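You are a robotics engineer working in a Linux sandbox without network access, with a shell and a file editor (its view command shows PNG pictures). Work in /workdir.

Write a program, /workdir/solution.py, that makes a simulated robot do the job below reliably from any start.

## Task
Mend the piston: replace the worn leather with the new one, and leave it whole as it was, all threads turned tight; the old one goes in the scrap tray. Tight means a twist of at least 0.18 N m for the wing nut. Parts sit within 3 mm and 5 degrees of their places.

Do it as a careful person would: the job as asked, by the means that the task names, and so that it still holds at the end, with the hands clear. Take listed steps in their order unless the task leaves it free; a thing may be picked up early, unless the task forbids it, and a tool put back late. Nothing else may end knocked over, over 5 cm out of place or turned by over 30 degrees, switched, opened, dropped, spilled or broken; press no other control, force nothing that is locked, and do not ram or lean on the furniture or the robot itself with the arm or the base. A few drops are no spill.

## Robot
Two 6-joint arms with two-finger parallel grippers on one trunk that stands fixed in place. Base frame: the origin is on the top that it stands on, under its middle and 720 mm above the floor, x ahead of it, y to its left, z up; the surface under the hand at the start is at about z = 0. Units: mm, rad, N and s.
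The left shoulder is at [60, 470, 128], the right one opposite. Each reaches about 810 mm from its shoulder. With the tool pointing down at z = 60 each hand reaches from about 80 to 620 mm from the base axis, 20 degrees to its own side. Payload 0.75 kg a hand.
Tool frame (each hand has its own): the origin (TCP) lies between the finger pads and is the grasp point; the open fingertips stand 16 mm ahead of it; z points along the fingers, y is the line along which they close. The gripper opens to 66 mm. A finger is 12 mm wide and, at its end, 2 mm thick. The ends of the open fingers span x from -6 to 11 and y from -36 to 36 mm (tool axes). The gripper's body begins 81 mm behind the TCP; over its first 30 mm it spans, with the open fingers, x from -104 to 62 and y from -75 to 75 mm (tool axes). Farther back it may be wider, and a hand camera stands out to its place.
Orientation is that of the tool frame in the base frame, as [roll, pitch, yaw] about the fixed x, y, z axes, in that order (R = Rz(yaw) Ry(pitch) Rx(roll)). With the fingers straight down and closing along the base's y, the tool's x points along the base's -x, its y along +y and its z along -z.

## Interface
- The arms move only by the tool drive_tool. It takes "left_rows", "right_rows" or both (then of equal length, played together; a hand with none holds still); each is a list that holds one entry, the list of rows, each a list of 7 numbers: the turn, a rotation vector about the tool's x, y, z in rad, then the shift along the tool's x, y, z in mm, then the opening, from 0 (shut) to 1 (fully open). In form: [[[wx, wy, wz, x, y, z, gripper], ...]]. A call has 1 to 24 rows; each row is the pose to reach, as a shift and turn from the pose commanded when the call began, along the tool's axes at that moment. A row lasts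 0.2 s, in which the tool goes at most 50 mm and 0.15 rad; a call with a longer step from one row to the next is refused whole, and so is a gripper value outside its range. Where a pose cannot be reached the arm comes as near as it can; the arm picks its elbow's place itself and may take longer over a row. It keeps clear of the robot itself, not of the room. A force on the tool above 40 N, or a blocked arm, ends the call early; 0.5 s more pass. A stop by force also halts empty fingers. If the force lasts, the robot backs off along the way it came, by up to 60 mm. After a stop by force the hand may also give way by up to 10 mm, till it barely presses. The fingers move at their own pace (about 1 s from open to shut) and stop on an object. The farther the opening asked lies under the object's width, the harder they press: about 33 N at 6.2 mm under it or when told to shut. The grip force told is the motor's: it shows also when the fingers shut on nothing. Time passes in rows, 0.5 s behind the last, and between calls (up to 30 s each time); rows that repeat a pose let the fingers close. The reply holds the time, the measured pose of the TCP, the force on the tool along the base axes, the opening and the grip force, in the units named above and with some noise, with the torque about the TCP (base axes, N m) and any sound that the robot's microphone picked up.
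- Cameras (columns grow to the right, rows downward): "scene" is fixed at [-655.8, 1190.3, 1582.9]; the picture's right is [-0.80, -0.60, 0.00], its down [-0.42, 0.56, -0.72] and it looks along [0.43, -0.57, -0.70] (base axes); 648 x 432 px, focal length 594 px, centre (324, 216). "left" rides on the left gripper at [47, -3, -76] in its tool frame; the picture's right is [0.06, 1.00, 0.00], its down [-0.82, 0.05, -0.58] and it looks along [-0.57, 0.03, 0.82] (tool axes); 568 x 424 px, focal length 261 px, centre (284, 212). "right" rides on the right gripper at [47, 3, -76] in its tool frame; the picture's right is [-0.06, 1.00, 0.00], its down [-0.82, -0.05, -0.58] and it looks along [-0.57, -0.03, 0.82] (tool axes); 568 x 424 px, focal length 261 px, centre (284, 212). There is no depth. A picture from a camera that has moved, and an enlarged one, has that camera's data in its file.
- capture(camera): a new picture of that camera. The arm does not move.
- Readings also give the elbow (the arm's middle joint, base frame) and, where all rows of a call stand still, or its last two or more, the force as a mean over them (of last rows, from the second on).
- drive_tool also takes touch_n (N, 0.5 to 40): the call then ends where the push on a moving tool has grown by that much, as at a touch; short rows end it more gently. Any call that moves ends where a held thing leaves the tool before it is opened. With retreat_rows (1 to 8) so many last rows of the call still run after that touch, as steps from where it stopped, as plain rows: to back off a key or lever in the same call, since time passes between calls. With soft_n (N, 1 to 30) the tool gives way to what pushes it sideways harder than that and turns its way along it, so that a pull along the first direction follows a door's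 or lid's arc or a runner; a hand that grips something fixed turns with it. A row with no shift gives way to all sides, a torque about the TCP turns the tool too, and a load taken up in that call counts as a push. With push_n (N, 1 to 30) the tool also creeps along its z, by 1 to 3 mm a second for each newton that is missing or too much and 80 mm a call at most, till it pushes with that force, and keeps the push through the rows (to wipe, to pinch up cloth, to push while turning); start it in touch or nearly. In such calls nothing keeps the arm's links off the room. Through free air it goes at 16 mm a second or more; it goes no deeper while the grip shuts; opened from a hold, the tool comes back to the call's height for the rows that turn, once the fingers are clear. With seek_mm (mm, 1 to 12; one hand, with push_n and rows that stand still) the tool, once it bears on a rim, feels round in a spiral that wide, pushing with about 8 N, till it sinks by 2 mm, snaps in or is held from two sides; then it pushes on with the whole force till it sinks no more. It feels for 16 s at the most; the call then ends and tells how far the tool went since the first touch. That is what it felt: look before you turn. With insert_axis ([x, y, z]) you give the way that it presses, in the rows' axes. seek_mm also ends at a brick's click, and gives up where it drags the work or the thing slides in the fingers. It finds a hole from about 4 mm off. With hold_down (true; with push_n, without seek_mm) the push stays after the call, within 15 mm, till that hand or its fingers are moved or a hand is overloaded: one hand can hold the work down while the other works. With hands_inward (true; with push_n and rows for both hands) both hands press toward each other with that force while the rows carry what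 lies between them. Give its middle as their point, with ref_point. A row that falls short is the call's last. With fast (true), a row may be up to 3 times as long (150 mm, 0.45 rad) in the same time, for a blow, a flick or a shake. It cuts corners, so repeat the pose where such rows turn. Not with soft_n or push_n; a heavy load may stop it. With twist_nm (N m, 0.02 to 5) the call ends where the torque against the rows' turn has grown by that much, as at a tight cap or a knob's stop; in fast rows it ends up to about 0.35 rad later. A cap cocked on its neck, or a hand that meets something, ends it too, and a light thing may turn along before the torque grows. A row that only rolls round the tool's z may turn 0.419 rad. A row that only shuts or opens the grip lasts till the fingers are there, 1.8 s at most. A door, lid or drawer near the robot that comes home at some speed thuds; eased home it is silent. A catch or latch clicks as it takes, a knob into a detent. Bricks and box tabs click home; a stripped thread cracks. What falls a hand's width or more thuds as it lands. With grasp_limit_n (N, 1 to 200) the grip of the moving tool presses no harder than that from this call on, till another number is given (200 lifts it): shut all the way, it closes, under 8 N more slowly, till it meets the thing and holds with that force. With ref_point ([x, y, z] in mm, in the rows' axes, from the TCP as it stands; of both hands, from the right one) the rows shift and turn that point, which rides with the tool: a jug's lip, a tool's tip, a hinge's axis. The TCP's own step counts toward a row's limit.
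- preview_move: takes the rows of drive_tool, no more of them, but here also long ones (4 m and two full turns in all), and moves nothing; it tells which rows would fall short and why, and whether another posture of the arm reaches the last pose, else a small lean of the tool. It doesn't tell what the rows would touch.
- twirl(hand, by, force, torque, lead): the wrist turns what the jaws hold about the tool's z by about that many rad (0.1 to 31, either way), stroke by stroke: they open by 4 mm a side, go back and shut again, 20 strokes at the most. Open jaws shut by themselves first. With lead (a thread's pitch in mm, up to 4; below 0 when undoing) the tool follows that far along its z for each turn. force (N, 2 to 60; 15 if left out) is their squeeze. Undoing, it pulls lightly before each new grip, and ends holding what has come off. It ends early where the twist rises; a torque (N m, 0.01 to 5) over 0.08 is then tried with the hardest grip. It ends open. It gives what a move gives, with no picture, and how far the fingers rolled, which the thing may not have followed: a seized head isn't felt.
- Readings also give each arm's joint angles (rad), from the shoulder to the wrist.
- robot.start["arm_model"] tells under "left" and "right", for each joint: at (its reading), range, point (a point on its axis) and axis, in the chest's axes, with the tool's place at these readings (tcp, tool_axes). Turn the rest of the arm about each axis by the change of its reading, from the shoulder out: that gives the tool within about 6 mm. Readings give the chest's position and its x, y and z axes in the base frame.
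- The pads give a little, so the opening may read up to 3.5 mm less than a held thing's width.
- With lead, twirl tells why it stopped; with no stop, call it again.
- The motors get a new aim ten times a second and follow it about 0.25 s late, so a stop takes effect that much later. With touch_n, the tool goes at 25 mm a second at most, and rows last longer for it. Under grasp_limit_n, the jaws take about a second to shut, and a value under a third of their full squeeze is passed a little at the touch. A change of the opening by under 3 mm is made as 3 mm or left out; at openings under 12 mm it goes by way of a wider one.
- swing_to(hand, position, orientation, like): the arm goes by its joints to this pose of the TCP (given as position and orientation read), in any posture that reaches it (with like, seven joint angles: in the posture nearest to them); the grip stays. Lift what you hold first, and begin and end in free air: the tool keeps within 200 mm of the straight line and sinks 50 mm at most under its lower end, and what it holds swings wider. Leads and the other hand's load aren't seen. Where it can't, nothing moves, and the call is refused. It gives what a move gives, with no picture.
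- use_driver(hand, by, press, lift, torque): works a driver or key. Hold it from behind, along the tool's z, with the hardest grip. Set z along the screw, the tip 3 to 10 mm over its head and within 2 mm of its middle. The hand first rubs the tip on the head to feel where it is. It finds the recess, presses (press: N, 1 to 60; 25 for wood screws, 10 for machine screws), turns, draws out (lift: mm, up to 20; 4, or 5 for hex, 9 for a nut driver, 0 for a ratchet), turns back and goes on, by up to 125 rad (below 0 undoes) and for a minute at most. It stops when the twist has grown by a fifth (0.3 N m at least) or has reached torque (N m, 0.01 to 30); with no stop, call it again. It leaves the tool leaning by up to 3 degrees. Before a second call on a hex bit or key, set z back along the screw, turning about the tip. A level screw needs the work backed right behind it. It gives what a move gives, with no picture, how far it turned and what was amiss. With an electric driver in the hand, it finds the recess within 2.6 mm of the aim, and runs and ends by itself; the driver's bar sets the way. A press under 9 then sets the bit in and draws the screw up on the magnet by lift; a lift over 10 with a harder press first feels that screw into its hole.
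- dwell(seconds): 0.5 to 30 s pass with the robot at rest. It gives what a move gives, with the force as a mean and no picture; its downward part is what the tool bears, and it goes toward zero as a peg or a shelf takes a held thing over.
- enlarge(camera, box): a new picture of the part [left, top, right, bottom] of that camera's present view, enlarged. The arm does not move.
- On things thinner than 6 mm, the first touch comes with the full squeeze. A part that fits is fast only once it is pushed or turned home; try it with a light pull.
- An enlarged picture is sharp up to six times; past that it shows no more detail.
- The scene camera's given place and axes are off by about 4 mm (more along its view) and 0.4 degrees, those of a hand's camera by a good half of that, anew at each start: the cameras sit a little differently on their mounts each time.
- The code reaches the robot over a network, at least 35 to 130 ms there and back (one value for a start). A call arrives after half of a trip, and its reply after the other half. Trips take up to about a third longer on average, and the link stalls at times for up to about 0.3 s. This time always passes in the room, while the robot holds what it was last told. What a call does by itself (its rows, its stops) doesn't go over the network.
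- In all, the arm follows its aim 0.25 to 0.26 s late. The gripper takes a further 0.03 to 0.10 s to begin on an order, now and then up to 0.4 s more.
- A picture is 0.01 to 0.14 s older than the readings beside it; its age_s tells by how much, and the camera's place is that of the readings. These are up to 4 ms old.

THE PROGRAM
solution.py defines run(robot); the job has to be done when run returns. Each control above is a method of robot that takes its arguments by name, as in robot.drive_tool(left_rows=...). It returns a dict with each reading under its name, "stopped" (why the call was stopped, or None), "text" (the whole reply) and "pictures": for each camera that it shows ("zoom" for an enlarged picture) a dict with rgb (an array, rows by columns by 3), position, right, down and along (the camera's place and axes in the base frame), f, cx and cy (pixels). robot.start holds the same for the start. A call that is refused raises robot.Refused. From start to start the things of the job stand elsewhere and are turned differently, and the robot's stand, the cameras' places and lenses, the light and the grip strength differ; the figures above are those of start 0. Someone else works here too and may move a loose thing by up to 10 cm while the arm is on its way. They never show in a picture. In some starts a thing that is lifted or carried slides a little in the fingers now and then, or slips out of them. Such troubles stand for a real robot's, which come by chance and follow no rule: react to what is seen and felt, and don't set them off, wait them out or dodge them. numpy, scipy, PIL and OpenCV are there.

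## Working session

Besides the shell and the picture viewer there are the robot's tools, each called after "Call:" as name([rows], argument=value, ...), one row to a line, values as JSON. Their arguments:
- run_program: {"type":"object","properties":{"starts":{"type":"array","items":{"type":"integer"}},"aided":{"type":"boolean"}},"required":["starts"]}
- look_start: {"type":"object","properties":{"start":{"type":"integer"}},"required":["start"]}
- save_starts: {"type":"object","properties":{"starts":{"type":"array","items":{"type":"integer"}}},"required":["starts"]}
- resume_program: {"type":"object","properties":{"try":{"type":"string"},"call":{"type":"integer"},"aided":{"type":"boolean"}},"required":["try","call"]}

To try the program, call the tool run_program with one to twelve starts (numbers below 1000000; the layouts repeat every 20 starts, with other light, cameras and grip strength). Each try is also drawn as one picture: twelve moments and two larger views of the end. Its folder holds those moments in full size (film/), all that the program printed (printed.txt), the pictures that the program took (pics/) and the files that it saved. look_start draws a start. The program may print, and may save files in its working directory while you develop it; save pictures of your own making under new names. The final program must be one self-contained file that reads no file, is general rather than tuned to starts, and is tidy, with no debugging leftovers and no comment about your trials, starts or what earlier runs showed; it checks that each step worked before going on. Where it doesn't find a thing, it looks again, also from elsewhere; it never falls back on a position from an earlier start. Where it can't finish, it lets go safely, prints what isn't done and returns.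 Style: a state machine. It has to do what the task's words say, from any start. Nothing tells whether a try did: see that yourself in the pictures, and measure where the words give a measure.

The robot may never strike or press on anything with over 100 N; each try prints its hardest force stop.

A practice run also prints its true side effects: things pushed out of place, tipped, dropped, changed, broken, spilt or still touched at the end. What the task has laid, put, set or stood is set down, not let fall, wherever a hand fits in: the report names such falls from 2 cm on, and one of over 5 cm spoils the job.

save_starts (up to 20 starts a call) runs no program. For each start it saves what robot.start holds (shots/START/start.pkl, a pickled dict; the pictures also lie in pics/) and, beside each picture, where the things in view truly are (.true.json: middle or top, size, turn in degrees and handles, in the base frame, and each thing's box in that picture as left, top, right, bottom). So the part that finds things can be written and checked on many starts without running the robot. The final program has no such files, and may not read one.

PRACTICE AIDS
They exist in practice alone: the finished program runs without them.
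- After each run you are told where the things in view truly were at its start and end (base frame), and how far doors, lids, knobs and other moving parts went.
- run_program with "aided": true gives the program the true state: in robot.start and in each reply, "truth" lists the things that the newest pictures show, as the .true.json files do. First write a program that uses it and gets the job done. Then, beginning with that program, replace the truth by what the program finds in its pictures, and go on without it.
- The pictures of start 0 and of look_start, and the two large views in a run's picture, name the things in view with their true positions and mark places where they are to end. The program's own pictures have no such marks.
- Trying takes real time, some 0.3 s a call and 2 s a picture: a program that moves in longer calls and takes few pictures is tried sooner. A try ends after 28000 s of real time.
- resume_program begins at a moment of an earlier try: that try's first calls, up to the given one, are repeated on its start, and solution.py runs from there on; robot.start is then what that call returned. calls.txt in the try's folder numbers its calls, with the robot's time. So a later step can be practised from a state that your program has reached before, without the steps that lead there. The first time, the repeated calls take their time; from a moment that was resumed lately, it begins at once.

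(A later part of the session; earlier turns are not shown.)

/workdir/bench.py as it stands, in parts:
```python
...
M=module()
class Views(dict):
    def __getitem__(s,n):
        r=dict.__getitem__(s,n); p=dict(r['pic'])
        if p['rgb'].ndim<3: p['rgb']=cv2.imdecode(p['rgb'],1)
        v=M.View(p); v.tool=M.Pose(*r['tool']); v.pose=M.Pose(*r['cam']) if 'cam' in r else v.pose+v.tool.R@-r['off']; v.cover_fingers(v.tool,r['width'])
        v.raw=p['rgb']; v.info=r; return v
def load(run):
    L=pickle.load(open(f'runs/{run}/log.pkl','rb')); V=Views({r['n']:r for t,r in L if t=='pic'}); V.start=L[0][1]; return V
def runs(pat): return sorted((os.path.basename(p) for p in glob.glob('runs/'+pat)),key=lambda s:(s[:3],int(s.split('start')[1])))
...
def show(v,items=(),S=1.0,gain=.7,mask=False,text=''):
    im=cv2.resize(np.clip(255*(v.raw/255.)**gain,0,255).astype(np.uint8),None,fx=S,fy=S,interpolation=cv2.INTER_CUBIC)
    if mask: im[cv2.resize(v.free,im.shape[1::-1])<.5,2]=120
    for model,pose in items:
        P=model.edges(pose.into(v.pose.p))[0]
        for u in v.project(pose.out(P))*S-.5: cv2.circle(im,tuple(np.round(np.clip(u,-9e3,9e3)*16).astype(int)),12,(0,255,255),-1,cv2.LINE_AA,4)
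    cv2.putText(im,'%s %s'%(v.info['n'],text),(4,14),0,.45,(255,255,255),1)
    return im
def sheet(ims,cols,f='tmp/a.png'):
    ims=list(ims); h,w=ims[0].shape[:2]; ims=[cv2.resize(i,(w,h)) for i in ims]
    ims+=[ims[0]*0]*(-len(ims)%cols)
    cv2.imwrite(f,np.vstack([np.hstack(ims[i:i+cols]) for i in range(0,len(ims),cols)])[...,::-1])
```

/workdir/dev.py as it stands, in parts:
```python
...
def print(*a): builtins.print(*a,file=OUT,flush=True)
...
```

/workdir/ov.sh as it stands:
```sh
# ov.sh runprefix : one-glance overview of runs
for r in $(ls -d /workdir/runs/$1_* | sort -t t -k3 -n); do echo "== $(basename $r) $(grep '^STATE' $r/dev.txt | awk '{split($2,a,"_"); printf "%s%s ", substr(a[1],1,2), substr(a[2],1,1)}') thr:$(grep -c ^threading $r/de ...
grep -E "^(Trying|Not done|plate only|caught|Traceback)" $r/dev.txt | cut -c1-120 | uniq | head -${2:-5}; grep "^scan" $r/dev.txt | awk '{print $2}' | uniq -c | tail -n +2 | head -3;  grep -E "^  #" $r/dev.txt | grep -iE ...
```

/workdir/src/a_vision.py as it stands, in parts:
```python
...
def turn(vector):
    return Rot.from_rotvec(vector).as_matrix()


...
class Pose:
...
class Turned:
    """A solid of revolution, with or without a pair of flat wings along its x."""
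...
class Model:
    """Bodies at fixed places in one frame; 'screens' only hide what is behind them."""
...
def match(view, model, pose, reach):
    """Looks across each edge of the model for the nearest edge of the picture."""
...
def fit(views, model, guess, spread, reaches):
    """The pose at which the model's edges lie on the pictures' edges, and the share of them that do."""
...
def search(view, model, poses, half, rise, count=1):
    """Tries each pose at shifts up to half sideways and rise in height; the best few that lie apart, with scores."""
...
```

Call:
run_program(starts=[3,5,6,8,9,10,11,12,13,14], aided=true)

```text
start 3: the program ran to its end; ended at 769 s after 592 calls; force stops 0; side effects: none; picture: runs/021_start3/film.png
truly, at the start (base frame, mm): clamped piston rod middle [188.0, -29.0, 59.0], turned -61.0 degrees; new leather middle [298.0, -184.0, 17.0], turned 82.0 degrees; brass follower middle [188.0, -29.0, 89.0], turned -61.0 degrees; wing nut middle [188.0, -29.0, 115.0], turned -61.0 degrees; worn leather middle [188.0, -29.0, 79.0], turned -61.0 degrees; plunger scrap top [245.0, 169.0, 4.0], turned -75.0 degrees; spares board middle [301.0, -228.0, 15.0], turned -84.0 degrees; scrap tray middle [245.0, 169.0, 14.0], turned -75.0 degrees; piston leaflet middle [557.0, -22.0, 133.0], turned -93.0 degrees
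truly, at the end (base frame, mm): clamped piston rod middle [188.0, -28.0, 59.0], turned -61.0 degrees; new leather middle [189.0, -28.0, 79.0], turned 76.0 degrees; brass follower middle [188.0, -28.0, 89.0], turned -70.0 degrees; wing nut middle [188.0, -28.0, 115.0], turned 144.0 degrees; worn leather middle [249.0, 169.0, 13.0], turned -44.0 degrees; plunger scrap top [245.0, 169.0, 4.0], turned -75.0 degrees; scrap tray middle [245.0, 169.0, 14.0], turned -75.0 degrees; spares board middle [302.0, -224.0, 15.0], turned -85.0 degrees
truly, parts that move: mailer right inner wall turns from 90 (shut) to 0 (open) degrees: 0 at the start, 0 to 0 on the way, 0 at the end; mailer right outer wall turns from 90 (shut) to 0 (open) degrees: 0 at the start, 0 to 0 on the way, 0 at the end

start 5: the program ran to its end; ended at 846 s after 624 calls; force stops 0; side effects: none; picture: runs/021_start5/film.png
truly, at the start (base frame, mm): clamped piston rod middle [262.0, -27.0, 59.0], turned -57.0 degrees; new leather middle [219.0, -181.0, 17.0], turned -13.0 degrees; brass follower middle [262.0, -27.0, 89.0], turned -57.0 degrees; wing nut middle [262.0, -27.0, 115.0], turned -57.0 degrees; worn leather middle [262.0, -27.0, 79.0], turned -57.0 degrees; plunger scrap top [169.0, 159.0, 4.0], turned -92.0 degrees; piston leaflet middle [469.0, -51.0, 133.0], turned -90.0 degrees; spares board middle [228.0, -219.0, 15.0], turned -94.0 degrees; scrap tray middle [169.0, 159.0, 14.0], turned -92.0 degrees; white collecting cup middle [515.0, 445.0, 25.0], turned -90.0 degrees
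truly, at the end (base frame, mm): clamped piston rod middle [262.0, -27.0, 59.0], turned -57.0 degrees; new leather middle [263.0, -27.0, 79.0], turned -13.0 degrees; brass follower middle [263.0, -26.0, 89.0], turned -65.0 degrees; wing nut middle [262.0, -27.0, 115.0], turned 167.0 degrees; worn leather middle [168.0, 155.0, 13.0], turned -62.0 degrees; plunger scrap top [169.0, 159.0, 4.0], turned -92.0 degrees; spares board middle [229.0, -216.0, 15.0], turned -95.0 degrees; scrap tray middle [169.0, 159.0, 14.0], turned -92.0 degrees; piston leaflet middle [469.0, -51.0, 133.0], turned -90.0 degrees; white collecting cup middle [515.0, 445.0, 25.0], turned -90.0 degrees
truly, parts that move: mailer right inner wall turns from 90 (shut) to 0 (open) degrees: 0 at the start, 0 to 0 on the way, 0 at the end; mailer right outer wall turns from 90 (shut) to 0 (open) degrees: 0 at the start, 0 to 0 on the way, 0 at the end; mailer left outer wall turns from 90 (shut) to 0 (open) degrees: 0 at the start, 0 to 0 on the way, 0 at the end; mailer left inner wall turns from 90 (shut) to 0 (open) degrees: 0 at the start, 0 to 0 on the way, 0 at the end

start 6: the program ran to its end; ended at 807 s after 625 calls; force stops 0; side effects: none; picture: runs/021_start6/film.png
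truly, at the start (base frame, mm): clamped piston rod middle [201.0, -42.0, 59.0], turned -95.0 degrees; new leather middle [191.0, -194.0, 17.0], turned 150.0 degrees; brass follower middle [201.0, -42.0, 89.0], turned -95.0 degrees; wing nut middle [201.0, -42.0, 115.0], turned -95.0 degrees; worn leather middle [201.0, -42.0, 79.0], turned -95.0 degrees; plunger scrap top [158.0, 134.0, 4.0], turned -111.0 degrees; piston leaflet middle [445.0, -73.0, 133.0], turned -90.0 degrees; spares board middle [220.0, -217.0, 15.0], turned -92.0 degrees; scrap tray middle [158.0, 134.0, 14.0], turned -111.0 degrees
truly, at the end (base frame, mm): clamped piston rod middle [201.0, -42.0, 59.0], turned -95.0 degrees; new leather middle [202.0, -41.0, 79.0], turned 155.0 degrees; brass follower middle [201.0, -41.0, 89.0], turned -99.0 degrees; wing nut middle [201.0, -42.0, 115.0], turned 146.0 degrees; worn leather middle [162.0, 135.0, 13.0], turned -89.0 degrees; plunger scrap top [158.0, 134.0, 4.0], turned -111.0 degrees; spares board middle [220.0, -217.0, 15.0], turned -92.0 degrees; scrap tray middle [158.0, 134.0, 14.0], turned -111.0 degrees; piston leaflet middle [445.0, -73.0, 133.0], turned -90.0 degrees

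start 8: the program ran to its end; ended at 823 s after 626 calls; force stops 0; side effects: none; picture: runs/021_start8/film.png
truly, at the start (base frame, mm): clamped piston rod middle [189.0, -19.0, 59.0], turned -112.0 degrees; new leather middle [250.0, -179.0, 17.0], turned 169.0 degrees; brass follower middle [189.0, -19.0, 89.0], turned -112.0 degrees; wing nut middle [189.0, -19.0, 115.0], turned -112.0 degrees; worn leather middle [189.0, -19.0, 79.0], turned -112.0 degrees; plunger scrap top [192.0, 156.0, 4.0], turned -90.0 degrees; piston leaflet middle [449.0, -55.0, 133.0], turned -91.0 degrees; spares board middle [216.0, -204.0, 15.0], turned -91.0 degrees; scrap tray middle [192.0, 156.0, 14.0], turned -90.0 degrees; white collecting cup middle [515.0, 445.0, 25.0], turned -90.0 degrees
truly, at the end (base frame, mm): clamped piston rod middle [189.0, -19.0, 59.0], turned -112.0 degrees; new leather middle [188.0, -18.0, 79.0], turned 168.0 degrees; brass follower middle [188.0, -19.0, 89.0], turned -109.0 degrees; wing nut middle [189.0, -19.0, 115.0], turned 153.0 degrees; worn leather middle [195.0, 157.0, 13.0], turned -109.0 degrees; plunger scrap top [192.0, 156.0, 4.0], turned -90.0 degrees; spares board middle [217.0, -204.0, 15.0], turned -91.0 degrees; scrap tray middle [192.0, 156.0, 14.0], turned -90.0 degrees; piston leaflet middle [449.0, -55.0, 133.0], turned -91.0 degrees; white collecting cup middle [515.0, 445.0, 25.0], turned -90.0 degrees
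truly, parts that move: mailer right inner wall turns from 90 (shut) to 0 (open) degrees: 0 at the start, 0 to 0 on the way, 0 at the end; mailer right outer wall turns from 90 (shut) to 0 (open) degrees: 0 at the start, 0 to 0 on the way, 0 at the end

start 9: the program ran to its end; ended at 952 s after 765 calls; force stops 0; side effects: none; picture: runs/021_start9/film.png
truly, at the start (base frame, mm): clamped piston rod middle [170.0, -26.0, 59.0], turned -110.0 degrees; new leather middle [183.0, -203.0, 17.0], turned -143.0 degrees; brass follower middle [170.0, -26.0, 89.0], turned -110.0 degrees; wing nut middle [170.0, -26.0, 115.0], turned -110.0 degrees; worn leather middle [170.0, -26.0, 79.0], turned -110.0 degrees; plunger scrap top [158.0, 181.0, 4.0], turned -106.0 degrees; piston leaflet middle [472.0, -2.0, 133.0], turned -88.0 degrees; spares board middle [214.0, -225.0, 15.0], turned -82.0 degrees; scrap tray middle [158.0, 181.0, 14.0], turned -106.0 degrees
truly, at the end (base frame, mm): clamped piston rod middle [170.0, -26.0, 59.0], turned -110.0 degrees; new leather middle [171.0, -26.0, 79.0], turned -135.0 degrees; brass follower middle [170.0, -25.0, 89.0], turned -112.0 degrees; wing nut middle [170.0, -26.0, 115.0], turned 134.0 degrees; worn leather middle [155.0, 175.0, 13.0], turned -106.0 degrees; plunger scrap top [158.0, 181.0, 4.0], turned -106.0 degrees; spares board middle [214.0, -221.0, 15.0], turned -82.0 degrees; scrap tray middle [158.0, 181.0, 14.0], turned -106.0 degrees; white collecting cup middle [515.0, 445.0, 25.0], turned -90.0 degrees
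truly, parts that move: mailer right inner wall turns from 90 (shut) to 0 (open) degrees: 0 at the start, 0 to 0 on the way, 0 at the end; mailer right outer wall turns from 90 (shut) to 0 (open) degrees: 0 at the start, 0 to 0 on the way, 0 at the end; mailer left outer wall turns from 90 (shut) to 0 (open) degrees: 0 at the start, 0 to 0 on the way, 0 at the end; mailer left inner wall turns from 90 (shut) to 0 (open) degrees: 0 at the start, 0 to 0 on the way, 0 at the end

start 10: the program ran to its end; ended at 945 s after 706 calls; force stops 0; side effects: none; picture: runs/021_start10/film.png
truly, at the start (base frame, mm): clamped piston rod middle [219.0, -37.0, 59.0], turned -69.0 degrees; new leather middle [344.0, -199.0, 17.0], turned 49.0 degrees; brass follower middle [220.0, -37.0, 89.0], turned -69.0 degrees; wing nut middle [219.0, -37.0, 115.0], turned -69.0 degrees; worn leather middle [220.0, -37.0, 79.0], turned -69.0 degrees; plunger scrap top [261.0, 138.0, 4.0], turned -96.0 degrees; scrap tray middle [261.0, 138.0, 14.0], turned -96.0 degrees; spares board middle [320.0, -228.0, 15.0], turned -90.0 degrees; piston leaflet middle [555.0, -28.0, 133.0], turned -88.0 degrees
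truly, at the end (base frame, mm): clamped piston rod middle [220.0, -36.0, 59.0], turned -69.0 degrees; new leather middle [219.0, -36.0, 79.0], turned 42.0 degrees; brass follower middle [219.0, -36.0, 89.0], turned -72.0 degrees; wing nut middle [220.0, -36.0, 115.0], turned 160.0 degrees; worn leather middle [262.0, 136.0, 13.0], turned -55.0 degrees; plunger scrap top [261.0, 138.0, 4.0], turned -96.0 degrees; scrap tray middle [261.0, 138.0, 14.0], turned -96.0 degrees; spares board middle [320.0, -228.0, 15.0], turned -90.0 degrees

start 11: the program ran to its end; ended at 837 s after 634 calls; force stops 0; side effects: none; picture: runs/021_start11/film.png
truly, at the start (base frame, mm): clamped piston rod middle [280.0, -13.0, 59.0], turned -92.0 degrees; new leather middle [190.0, -187.0, 17.0], turned 93.0 degrees; brass follower middle [280.0, -13.0, 89.0], turned -93.0 degrees; wing nut middle [280.0, -13.0, 115.0], turned -92.0 degrees; worn leather middle [280.0, -13.0, 79.0], turned -93.0 degrees; plunger scrap top [156.0, 157.0, 4.0], turned -99.0 degrees; piston leaflet middle [460.0, -20.0, 133.0], turned -88.0 degrees; scrap tray middle [156.0, 157.0, 14.0], turned -99.0 degrees; spares board middle [204.0, -209.0, 15.0], turned -92.0 degrees
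truly, at the end (base frame, mm): clamped piston rod middle [280.0, -13.0, 59.0], turned -93.0 degrees; new leather middle [280.0, -12.0, 79.0], turned 96.0 degrees; brass follower middle [280.0, -12.0, 89.0], turned -94.0 degrees; wing nut middle [280.0, -13.0, 115.0], turned 127.0 degrees; worn leather middle [163.0, 156.0, 13.0], turned -99.0 degrees; plunger scrap top [156.0, 157.0, 4.0], turned -99.0 degrees; spares board middle [204.0, -209.0, 15.0], turned -92.0 degrees; scrap tray middle [156.0, 157.0, 14.0], turned -99.0 degrees; piston leaflet middle [460.0, -20.0, 133.0], turned -88.0 degrees; white collecting cup middle [515.0, 445.0, 25.0], turned -90.0 degrees
truly, parts that move: mailer right inner wall turns from 90 (shut) to 0 (open) degrees: 0 at the start, 0 to 0 on the way, 0 at the end

start 12: the program ran to its end; ended at 733 s after 643 calls; force stops 0; side effects: none; picture: runs/021_start12/film.png
truly, at the start (base frame, mm): clamped piston rod middle [242.0, -36.0, 59.0], turned -113.0 degrees; new leather middle [227.0, -190.0, 17.0], turned -73.0 degrees; brass follower middle [242.0, -36.0, 89.0], turned -113.0 degrees; wing nut middle [242.0, -36.0, 115.0], turned -113.0 degrees; worn leather middle [242.0, -36.0, 79.0], turned -113.0 degrees; plunger scrap top [196.0, 160.0, 4.0], turned -86.0 degrees; piston leaflet middle [468.0, -51.0, 133.0], turned -88.0 degrees; spares board middle [218.0, -225.0, 15.0], turned -90.0 degrees; scrap tray middle [196.0, 160.0, 14.0], turned -86.0 degrees
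truly, at the end (base frame, mm): clamped piston rod middle [242.0, -36.0, 59.0], turned -113.0 degrees; new leather middle [242.0, -35.0, 79.0], turned -76.0 degrees; brass follower middle [242.0, -35.0, 89.0], turned -115.0 degrees; wing nut middle [228.0, -116.0, 11.0], turned 176.0 degrees; worn leather middle [202.0, 159.0, 13.0], turned -109.0 degrees; plunger scrap top [196.0, 160.0, 4.0], turned -86.0 degrees; spares board middle [218.0, -225.0, 15.0], turned -90.0 degrees; scrap tray middle [196.0, 160.0, 14.0], turned -86.0 degrees; piston leaflet middle [468.0, -51.0, 133.0], turned -88.0 degrees
truly, parts that move: mailer right inner wall turns from 90 (shut) to 0 (open) degrees: 0 at the start, 0 to 0 on the way, 0 at the end; mailer right outer wall turns from 90 (shut) to 0 (open) degrees: 0 at the start, 0 to 0 on the way, 0 at the end

start 13: the program ran to its end; ended at 900 s after 692 calls; force stops 0; side effects: none; picture: runs/021_start13/film.png
truly, at the start (base frame, mm): clamped piston rod middle [274.0, -43.0, 59.0], turned -73.0 degrees; new leather middle [166.0, -199.0, 17.0], turned -83.0 degrees; brass follower middle [274.0, -43.0, 89.0], turned -73.0 degrees; wing nut middle [274.0, -43.0, 115.0], turned -73.0 degrees; worn leather middle [274.0, -43.0, 79.0], turned -73.0 degrees; plunger scrap top [204.0, 131.0, 4.0], turned -99.0 degrees; scrap tray middle [204.0, 131.0, 14.0], turned -99.0 degrees; piston leaflet middle [466.0, -24.0, 133.0], turned -89.0 degrees; spares board middle [197.0, -224.0, 15.0], turned -89.0 degrees
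truly, at the end (base frame, mm): clamped piston rod middle [274.0, -43.0, 59.0], turned -73.0 degrees; new leather middle [274.0, -43.0, 79.0], turned -84.0 degrees; brass follower middle [274.0, -43.0, 89.0], turned -67.0 degrees; wing nut middle [274.0, -43.0, 115.0], turned 156.0 degrees; worn leather middle [204.0, 127.0, 13.0], turned -74.0 degrees; plunger scrap top [204.0, 130.0, 4.0], turned -99.0 degrees; spares board middle [197.0, -224.0, 15.0], turned -89.0 degrees; scrap tray middle [204.0, 130.0, 14.0], turned -99.0 degrees; piston leaflet middle [466.0, -24.0, 133.0], turned -89.0 degrees
truly, parts that move: mailer right inner wall turns from 90 (shut) to 0 (open) degrees: 0 at the start, 0 to 0 on the way, 0 at the end; mailer right outer wall turns from 90 (shut) to 0 (open) degrees: 0 at the start, 0 to 0 on the way, 0 at the end

start 14: the program ran to its end; ended at 792 s after 706 calls; force stops 0; side effects: none; picture: runs/021_start14/film.png
truly, at the start (base frame, mm): clamped piston rod middle [203.0, -38.0, 59.0], turned -110.0 degrees; new leather middle [184.0, -182.0, 17.0], turned -137.0 degrees; brass follower middle [203.0, -39.0, 89.0], turned -110.0 degrees; wing nut middle [203.0, -38.0, 115.0], turned -110.0 degrees; worn leather middle [203.0, -39.0, 79.0], turned -110.0 degrees; plunger scrap top [195.0, 127.0, 4.0], turned -89.0 degrees; piston leaflet middle [425.0, -5.0, 133.0], turned -89.0 degrees; scrap tray middle [195.0, 127.0, 14.0], turned -89.0 degrees; spares board middle [184.0, -227.0, 15.0], turned -88.0 degrees
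truly, at the end (base frame, mm): clamped piston rod middle [203.0, -38.0, 59.0], turned -109.0 degrees; new leather middle [203.0, -38.0, 79.0], turned -137.0 degrees; brass follower middle [203.0, -38.0, 89.0], turned -112.0 degrees; wing nut middle [68.0, -35.0, 11.0], turned 75.0 degrees; worn leather middle [205.0, 130.0, 13.0], turned -103.0 degrees; plunger scrap top [195.0, 127.0, 4.0], turned -89.0 degrees; spares board middle [184.0, -227.0, 15.0], turned -88.0 degrees; scrap tray middle [195.0, 127.0, 14.0], turned -89.0 degrees; piston leaflet middle [425.0, -5.0, 133.0], turned -89.0 degrees
```

```bash
cd /workdir && sh ov.sh 021
```

```text
== 021_start3 SU UN PAN PAF SCL SCL FIL FIL FIF FIF FIN FIN SCD TI IN  thr:3 tw:0.46 1
== 021_start5 SU UN PAN PAF SCL SCL FIL FIL FIF FIF FIN FIN SCD TI IN  thr:4 tw:0.40 1
== 021_start6 SU UN PAN PAF SCL SCL FIL FIL FIF FIF FIN FIN SCD TI IN  thr:5 tw:0.40 1
== 021_start8 SU UN PAN PAF SCL SCL FIL FIL FIF FIF FIN FIN SCD TI IN  thr:5 tw:0.39 1
== 021_start9 SU UN PAN PAF SCL SCL FIL FIL FIF FIF FIN FIN FIN SCD TI IN  thr:10 tw:0.36 1
caught 93.28 | true [170.0, -26.0, 105.0] y-135.0 t2
Trying to set the wing nut on the rod: the wing nut is not seen in the fingers.
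== 021_start10 SU UN PAN PAF SCL SCL FIL FIL FIF FIF FIN FIN SCD TI IN  thr:8 tw:0.37 1
plate only 0.74 [221.78 -33.2  117.69] 
== 021_start11 SU UN PAN PAF SCL SCL FIL FIL FIF FIF FIN FIN SCD TI IN  thr:3 tw:0.62 1
caught 94.19 | true [279.0, -12.0, 111.0] y-94.0 t0
== 021_start12 SU UN PAN PAF SCL SCL FIL FIL FIF FIF FIN FIN FIN FIN FIN FIN  thr:4 tw: 0
caught 89.70 | true [242.0, -35.0, 105.0] y-77.0 t2
caught 89.20 | true [242.0, -35.0, 105.0] y-77.0 t2
caught 112.72 | true [241.0, -34.0, 129.0] y179.0 t4
caught 112.72 | true [241.0, -35.0, 129.0] y179.0 t3
caught 112.71 | true [240.0, -33.0, 129.0] y178.0 t3
      1 wing
== 021_start13 SU UN PAN PAF SCL SCL FIL FIL FIF FIF FIN FIN SCD TI SCD TI IN  thr:4 tw:0.55 1
      1 follower
== 021_start14 SU UN PAN PAF SCL SCL FIL FIL FIF FIF FIN FIN FIN FIN FIN FIN  thr:4 tw: 0
Trying to set the wing nut on the rod: the fingers met something over the wing nut.
Trying to set the wing nut on the rod: the wing nut has moved.
Trying to set the wing nut on the rod: the fingers met something over the wing nut.
Trying to set the wing nut on the rod: the way is barred.
Not done: set the wing nut on the rod; screw the wing nut down; tighten the wing nut; check the result
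     43 wing
```

```bash
cd /workdir && for s in 9 10 12 14; do echo == $s; sed -n '/STATE FIT_NUT/,$p' runs/021_start$s/dev.txt | grep -E "^(threading|seated|caught|stand|see wing|Trying|STATE)" | head -${N:-17} | cut -c1-150; done
```

```text
== 9
STATE FIT_NUT 
stand 1.32 0.93 [173.05 -29.97 116.47] [-0.   -0.01] 
see wing nut 0.28 0.59 [171.92 -31.1  100.97] [-0.17  0.17] tool [ 3.47 -2.06 48.44] | true [224.0, -266.0, 19.0] y-178.0 t0
see wing nut 0.57 0.87 [ 226.25 -269.69    5.29] [-0.22 -0.  ] tool [ 1.68 -0.02 87.28] | true [224.0, -266.0, 19.0] y-178.0 t0
see wing nut 0.56 0.88 [ 226.34 -270.24    5.7 ] [-0.32  0.22] tool [ 3.43 -1.12 53.52] | true [224.0, -266.0, 19.0] y-178.0 t0
see wing nut 0.41 0.74 [176.14 -29.09 126.98] [0.06 2.94] tool [-1.35  0.29 25.37] | true [168.0, -26.0, 148.0] y-173.0 t1
see wing nut 0.40 0.70 [173.27 -30.16 107.69] [-0.37  0.42] tool [-1.31  0.08 25.81] | true [165.0, -27.0, 129.0] y-173.0 t4
see wing nut 0.48 0.66 [174.26 -29.72 105.79] [14.87  0.45] tool [-2.31  0.56 27.44] | true [165.0, -27.0, 129.0] y-173.0 t4
Trying to set the wing nut on the rod: the wing nut is not seen in the fingers.
STATE FIT_NUT 
stand 1.37 0.91 [173.14 -29.94 116.32] [ 0.09 -0.01] 
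stand 1.26 0.93 [172.94 -30.07 116.47] [-0.09  0.01] 
see wing nut 0.27 0.63 [172.89 -30.07 105.66] [-0.37 -0.47] tool [ 2.34  0.   41.05] | true [220.0, -218.0, 19.0] y-173.0 t0
see wing nut 0.52 0.74 [ 225.01 -222.48   -1.55] [-0.2   0.36] tool [ 4.16 -1.38 85.71] | true [220.0, -218.0, 19.0] y-173.0 t0
see wing nut 0.70 0.89 [ 222.77 -222.75    6.54] [-0.2  0.2] tool [ 5.    0.71 43.64] | true [220.0, -218.0, 19.0] y-173.0 t0
see wing nut 0.58 0.96 [172.95 -29.93 132.76] [ 0.74 -0.66] tool [ 2.48  0.05 18.19] | true [170.0, -26.0, 147.0] y-179.0 t1
see wing nut 0.62 0.95 [174.08 -30.39 108.78] [ 0.29 -0.08] tool [ 2.11 -0.11 18.77] | true [170.0, -26.0, 122.0] y-179.0 t0
== 10
STATE FIT_NUT 
stand 1.21 0.94 [221.53 -33.18 117.12] [ 0.02 -0.01] 
see wing nut 0.15 0.57 [220.39 -33.19 106.96] [-0.01 -0.22] tool [ 3.73 -0.7  42.74] | true [267.0, -270.0, 19.0] y-179.0 t0
see wing nut 0.63 0.91 [ 270.4  -268.94    8.6 ] [ 0.24 -0.64] tool [ 2.54  0.13 86.32] | true [267.0, -270.0, 19.0] y-179.0 t0
see wing nut 0.62 0.93 [ 270.63 -268.71    8.34] [ 0.28 -0.86] tool [ 2.05 -0.05 52.36] | true [267.0, -270.0, 19.0] y-179.0 t0
see wing nut 0.63 0.96 [221.93 -33.85 129.36] [-1.43  0.  ] tool [ 1.22  0.02 19.44] | true [218.0, -37.0, 144.0] y177.0 t0
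see wing nut 0.59 0.96 [220.19 -32.94 115.36] [0.36 0.55] tool [ 2.08  0.05 17.99] | true [217.0, -36.0, 129.0] y177.0 t1
threading 116.24 [ -1.35   0.24 116.24] | true [217.0, -36.0, 129.0] y177.0 t1
see wing nut 0.64 0.95 [221.91 -32.12 130.8 ] [-0.91 -0.18] tool [ 1.68  0.11 18.4 ] | true [219.0, -35.0, 145.0] y177.0 t0
see wing nut 0.60 0.95 [221.66 -33.17 113.96] [-1.81  0.34] tool [ 0.87 -0.06 19.36] | true [218.0, -36.0, 129.0] y176.0 t0
threading 114.84 [  0.12   0.01 114.84] | true [218.0, -36.0, 129.0] y176.0 t0
see wing nut 0.63 0.95 [221.93 -31.59 128.78] [-0.63 -0.55] tool [ 0.93  0.03 19.08] | true [219.0, -35.0, 144.0] y176.0 t2
see wing nut 0.52 0.95 [222.7  -32.27 114.63] [0.97 0.69] tool [ 1.58 -0.1  18.29] | true [220.0, -35.0, 129.0] y176.0 t2
threading 115.51 [  1.16   0.92 115.51] | true [220.0, -35.0, 129.0] y176.0 t2
see wing nut 0.65 0.95 [221.86 -32.52 130.22] [ 1.12 -0.55] tool [ 1.82  0.01 17.86] | true [219.0, -35.0, 145.0] y177.0 t1
see wing nut 0.55 0.94 [220.95 -32.61 115.31] [-1.52  0.4 ] tool [ 1.97 -0.03 17.54] | true [218.0, -35.0, 129.0] y175.0 t3
threading 116.19 [ -0.59   0.58 116.19] | true [218.0, -35.0, 129.0] y175.0 t3
== 12
STATE FIT_NUT 
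stand 1.51 0.95 [243.62 -36.65 121.95] [-0.01  0.  ] 
see wing nut 0.19 0.70 [243.62 -36.65 112.52] [ 0.33 -0.28] tool [ 1.8  -0.69 43.11] | true [200.0, -270.0, 19.0] y-174.0 t0
see wing nut 0.58 0.86 [ 200.97 -271.21    9.32] [0.06 0.01] tool [ 3.8  -0.96 86.45] | true [200.0, -270.0, 19.0] y-174.0 t0
see wing nut 0.58 0.90 [ 201.39 -271.12    8.03] [0.02 0.23] tool [ 1.39 -0.81 54.06] | true [200.0, -270.0, 19.0] y-174.0 t0
see wing nut 0.64 0.95 [243.04 -35.54 136.73] [-1.1 -0.3] tool [ 1.68 -0.08 19.28] | true [240.0, -34.0, 147.0] y179.0 t0
see wing nut 0.54 0.93 [244.66 -36.05 116.72] [-2.08  1.22] tool [ 0.2  -0.61 21.48] | true [241.0, -34.0, 129.0] y178.0 t1
threading 112.77 [  1.04   0.59 112.77] | true [241.0, -34.0, 129.0] y178.0 t1
caught 112.72 | true [241.0, -34.0, 129.0] y179.0 t4
caught 112.72 | true [241.0, -35.0, 129.0] y179.0 t3
caught 112.71 | true [240.0, -33.0, 129.0] y178.0 t3
seated 112.33 [ -0.31  -0.61 112.33] | true [240.0, -36.0, 129.0] y178.0 t2
STATE FIT_NUT 
stand 1.42 0.96 [243.73 -35.8  121.31] [0.   0.39] 
see wing nut 0.23 0.72 [242.56 -36.76 113.76] [ 0.05 -0.58] tool [ 3.19 -1.07 39.45] | true [228.0, -116.0, 11.0] y176.0 t0
see wing nut 0.34 0.58 [229.87 -22.18 122.69] [ 0.08 -0.16] tool [15.68 12.6  80.71] | true [228.0, -116.0, 11.0] y176.0 t0
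see wing nut 0.66 0.93 [ 228.59 -116.73    2.81] [-0.06  0.21] tool [ 2.36 -3.5  89.48] | true [228.0, -116.0, 11.0] y176.0 t0
== 14
STATE FIT_NUT 
stand 1.42 0.93 [203.02 -38.25 119.26] [-0.02 -0.01] 
see wing nut 0.26 0.55 [204.16 -38.26 108.72] [ 0.29 -0.15] tool [ 1.55  0.28 42.74] | true [128.0, -237.0, 19.0] y-177.0 t0
see wing nut 0.54 0.90 [ 128.7  -237.42    7.14] [ 0.11 -0.17] tool [ 3.67 -1.73 88.69] | true [128.0, -237.0, 19.0] y-177.0 t0
see wing nut 0.56 0.88 [ 129.16 -237.41    6.99] [ 0.1  -0.01] tool [ 1.47 -0.14 53.27] | true [128.0, -237.0, 19.0] y-177.0 t0
see wing nut 0.61 0.91 [205.76 -39.31 132.5 ] [-2.3   0.82] tool [ 0.04 -0.74 21.97] | true [203.0, -39.0, 148.0] y-179.0 t0
see wing nut 0.57 0.90 [203.43 -38.46 112.93] [-2.78  0.79] tool [-0.95 -0.91 23.16] | true [200.0, -38.0, 129.0] y-180.0 t3
threading 111.67 [  0.42  -0.2  111.67] | true [200.0, -38.0, 129.0] y-180.0 t3
seated 111.18 [ -0.19   0.04 111.18] | true [200.0, -38.0, 129.0] y179.0 t1
STATE FIT_NUT 
stand 1.44 0.96 [202.96 -37.63 119.  ] [-0.01  0.23] 
see wing nut 0.22 0.62 [204.12 -38.65 106.6 ] [0.48 0.26] tool [ 0.21 -0.48 45.81] | true [68.0, -35.0, 11.0] y75.0 t180
see wing nut 0.38 0.49 [188.88 -24.32 115.59] [0.26 0.01] tool [17.61 12.33 83.01] | true [68.0, -35.0, 11.0] y75.0 t180
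see wing nut 0.52 0.73 [ 68.15 -34.26   9.04] [ 0.38 -0.32] tool [-0.39  1.98 98.11] | true [68.0, -35.0, 11.0] y75.0 t180
see wing nut 0.56 0.82 [ 67.05 -34.21  10.7 ] [-0.26  0.15] tool [ 1.72  1.04 72.73] | true [68.0, -35.0, 11.0] y75.0 t180
Trying to set the wing nut on the rod: the fingers met something over the wing nut.
STATE FIT_NUT 
```

```bash
cd /workdir && cat > t25.py <<'E'
from bench import *
ims=[]
for s in (9,10,12,14):
    V=load('021_start%d'%s); I=lambda n: dict.__getitem__(V,n)
    ns=[n for n in V if I(n)['who'].startswith('zoom<see<in_hand') and I(n)['width']<20 and n>400 and abs(I(n)['truth']['wing nut']['centre'][2]-140)<15]
    v=V[ns[0]]; t=v.info['truth']['wing nut']
    print(s,ns,t['centre'],t['yaw'],t['size'])
    ims.append(show(v,S=1,gain=.6))
sheet(ims,2)
E
python t25.py
```

```text
9 [541, 553, 555, 614] [168.0, -26.0, 148.0] -173.0 [46.0, 19.0, 22.0]
10 [496, 504, 509, 516, 521, 529, 534, 542, 546] [218.0, -37.0, 144.0] 177.0 [46.0, 19.0, 22.0]
12 [468, 479] [240.0, -34.0, 147.0] 179.0 [46.0, 19.0, 22.0]
14 [455, 463] [203.0, -39.0, 148.0] -179.0 [46.0, 19.0, 22.0]
```

View /workdir/tmp/a.png

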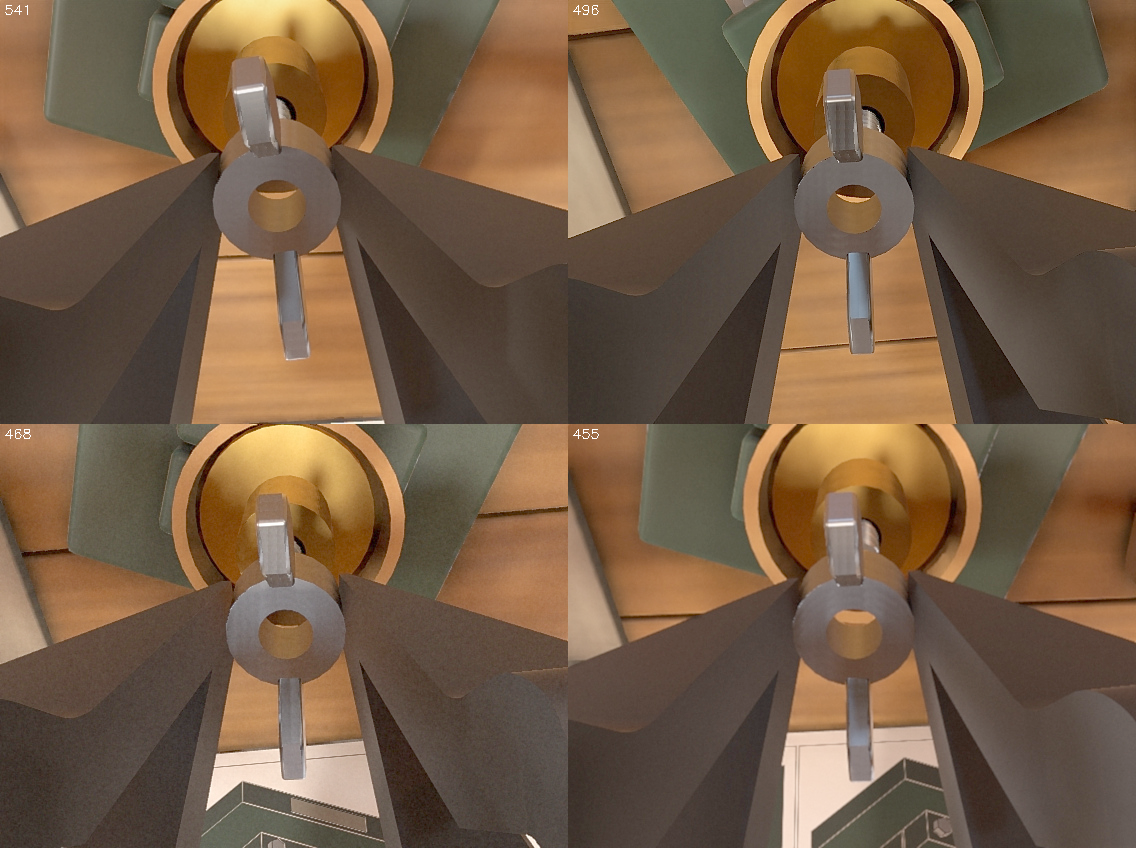

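```bash
cd /workdir && cat > t26.py <<'E'
from bench import *
import sys
def pics(pat):
    for run in runs(pat):
        V=load(run); I=lambda n: dict.__getitem__(V,n)
        ns=[n for n in V if I(n)['who'].startswith('zoom<see<in_hand') and I(n)['width']<20 and n>400 and abs(I(n)['truth']['wing nut']['centre'][2]-140)<15]
        if ns: yield run,V,ns
def soft(v,m,p,s=.25):
    J,e,w=M.match(v,m,p,.8); return np.sum(w*np.exp(-(e/s)**2))/max(len(w),30)
if __name__=='__main__':
  ims=[]
  HUB=M.Turned(M.HUB.profile.corners,[0,1,2,3])
  for run,V,ns in pics('021*'):
    v=V[ns[0]]; t=v.info['truth']['wing nut']
    R=M.turn(M.UP*np.radians(t['yaw']))
    mh,mn=M.Model([(HUB,M.Pose())],[(M.NUT,M.Pose())]),M.Model([(M.NUT,M.Pose())])
    out=[[],[]]
    for z in np.arange(15,24.1,1):
        g=M.Pose(v.tool.out([2.5-(z-19)*.47,0,z]),R)
        for k,m in enumerate((mh,mn)):
            p,_=M.search(v,m,[g],3,0)[0]
            p,sh=M.fit([v],m,p,[3,3,.001,.03,.03,.1],[1.2,1,.8,.6,.5])
            out[k].append(soft(v,m,p))
            if z==19 and k and run[9:] in ('9','10','12','14'): ims.append(show(v,[(m,p)],S=2,mask=True)[60:760,300:850])
    for k in (0,1): print(run[9:].ljust(3),'hub nut'.split()[k],np.array(out[k]),15+np.argmax(out[k]))
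  sheet(ims,4)
E
python t26.py
```

```text
3   hub [0.74 0.84 0.81 0.65 0.53 0.47 0.43 0.37 0.32 0.27] 16
3   nut [0.61 0.67 0.67 0.64 0.57 0.5  0.47 0.44 0.44 0.48] 16
5   hub [0.56 0.71 0.83 0.82 0.7  0.55 0.42 0.33 0.27 0.34] 17
5   nut [0.56 0.63 0.68 0.71 0.67 0.61 0.54 0.5  0.45 0.48] 18
6   hub [0.55 0.65 0.79 0.87 0.82 0.67 0.5  0.4  0.33 0.27] 18
6   nut [0.56 0.62 0.73 0.79 0.76 0.71 0.59 0.56 0.51 0.46] 18
8   hub [0.46 0.56 0.67 0.8  0.8  0.66 0.49 0.4  0.39 0.46] 19
8   nut [0.52 0.6  0.65 0.75 0.78 0.7  0.66 0.63 0.58 0.57] 19
9   hub [0.56 0.68 0.78 0.81 0.73 0.57 0.46 0.39 0.37 0.37] 18
9   nut [0.52 0.59 0.64 0.68 0.64 0.55 0.52 0.5  0.48 0.52] 18
10  hub [0.58 0.71 0.82 0.83 0.73 0.56 0.44 0.35 0.33 0.29] 18
10  nut [0.51 0.59 0.67 0.7  0.68 0.64 0.55 0.51 0.47 0.51] 18
11  hub [0.37 0.43 0.51 0.66 0.8  0.8  0.64 0.47 0.38 0.31] 20
11  nut [0.36 0.46 0.47 0.57 0.64 0.64 0.55 0.54 0.53 0.51] 19
12  hub [0.54 0.69 0.82 0.84 0.71 0.54 0.43 0.37 0.34 0.3 ] 18
12  nut [0.48 0.59 0.65 0.71 0.67 0.58 0.54 0.51 0.53 0.55] 18
13  hub [0.5  0.6  0.72 0.81 0.81 0.67 0.5  0.42 0.35 0.36] 18
13  nut [0.52 0.56 0.63 0.71 0.72 0.68 0.56 0.54 0.53 0.53] 19
14  hub [0.49 0.59 0.69 0.74 0.66 0.54 0.44 0.4  0.35 0.27] 18
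14  nut [0.47 0.55 0.58 0.63 0.64 0.64 0.58 0.56 0.46 0.54] 19
```

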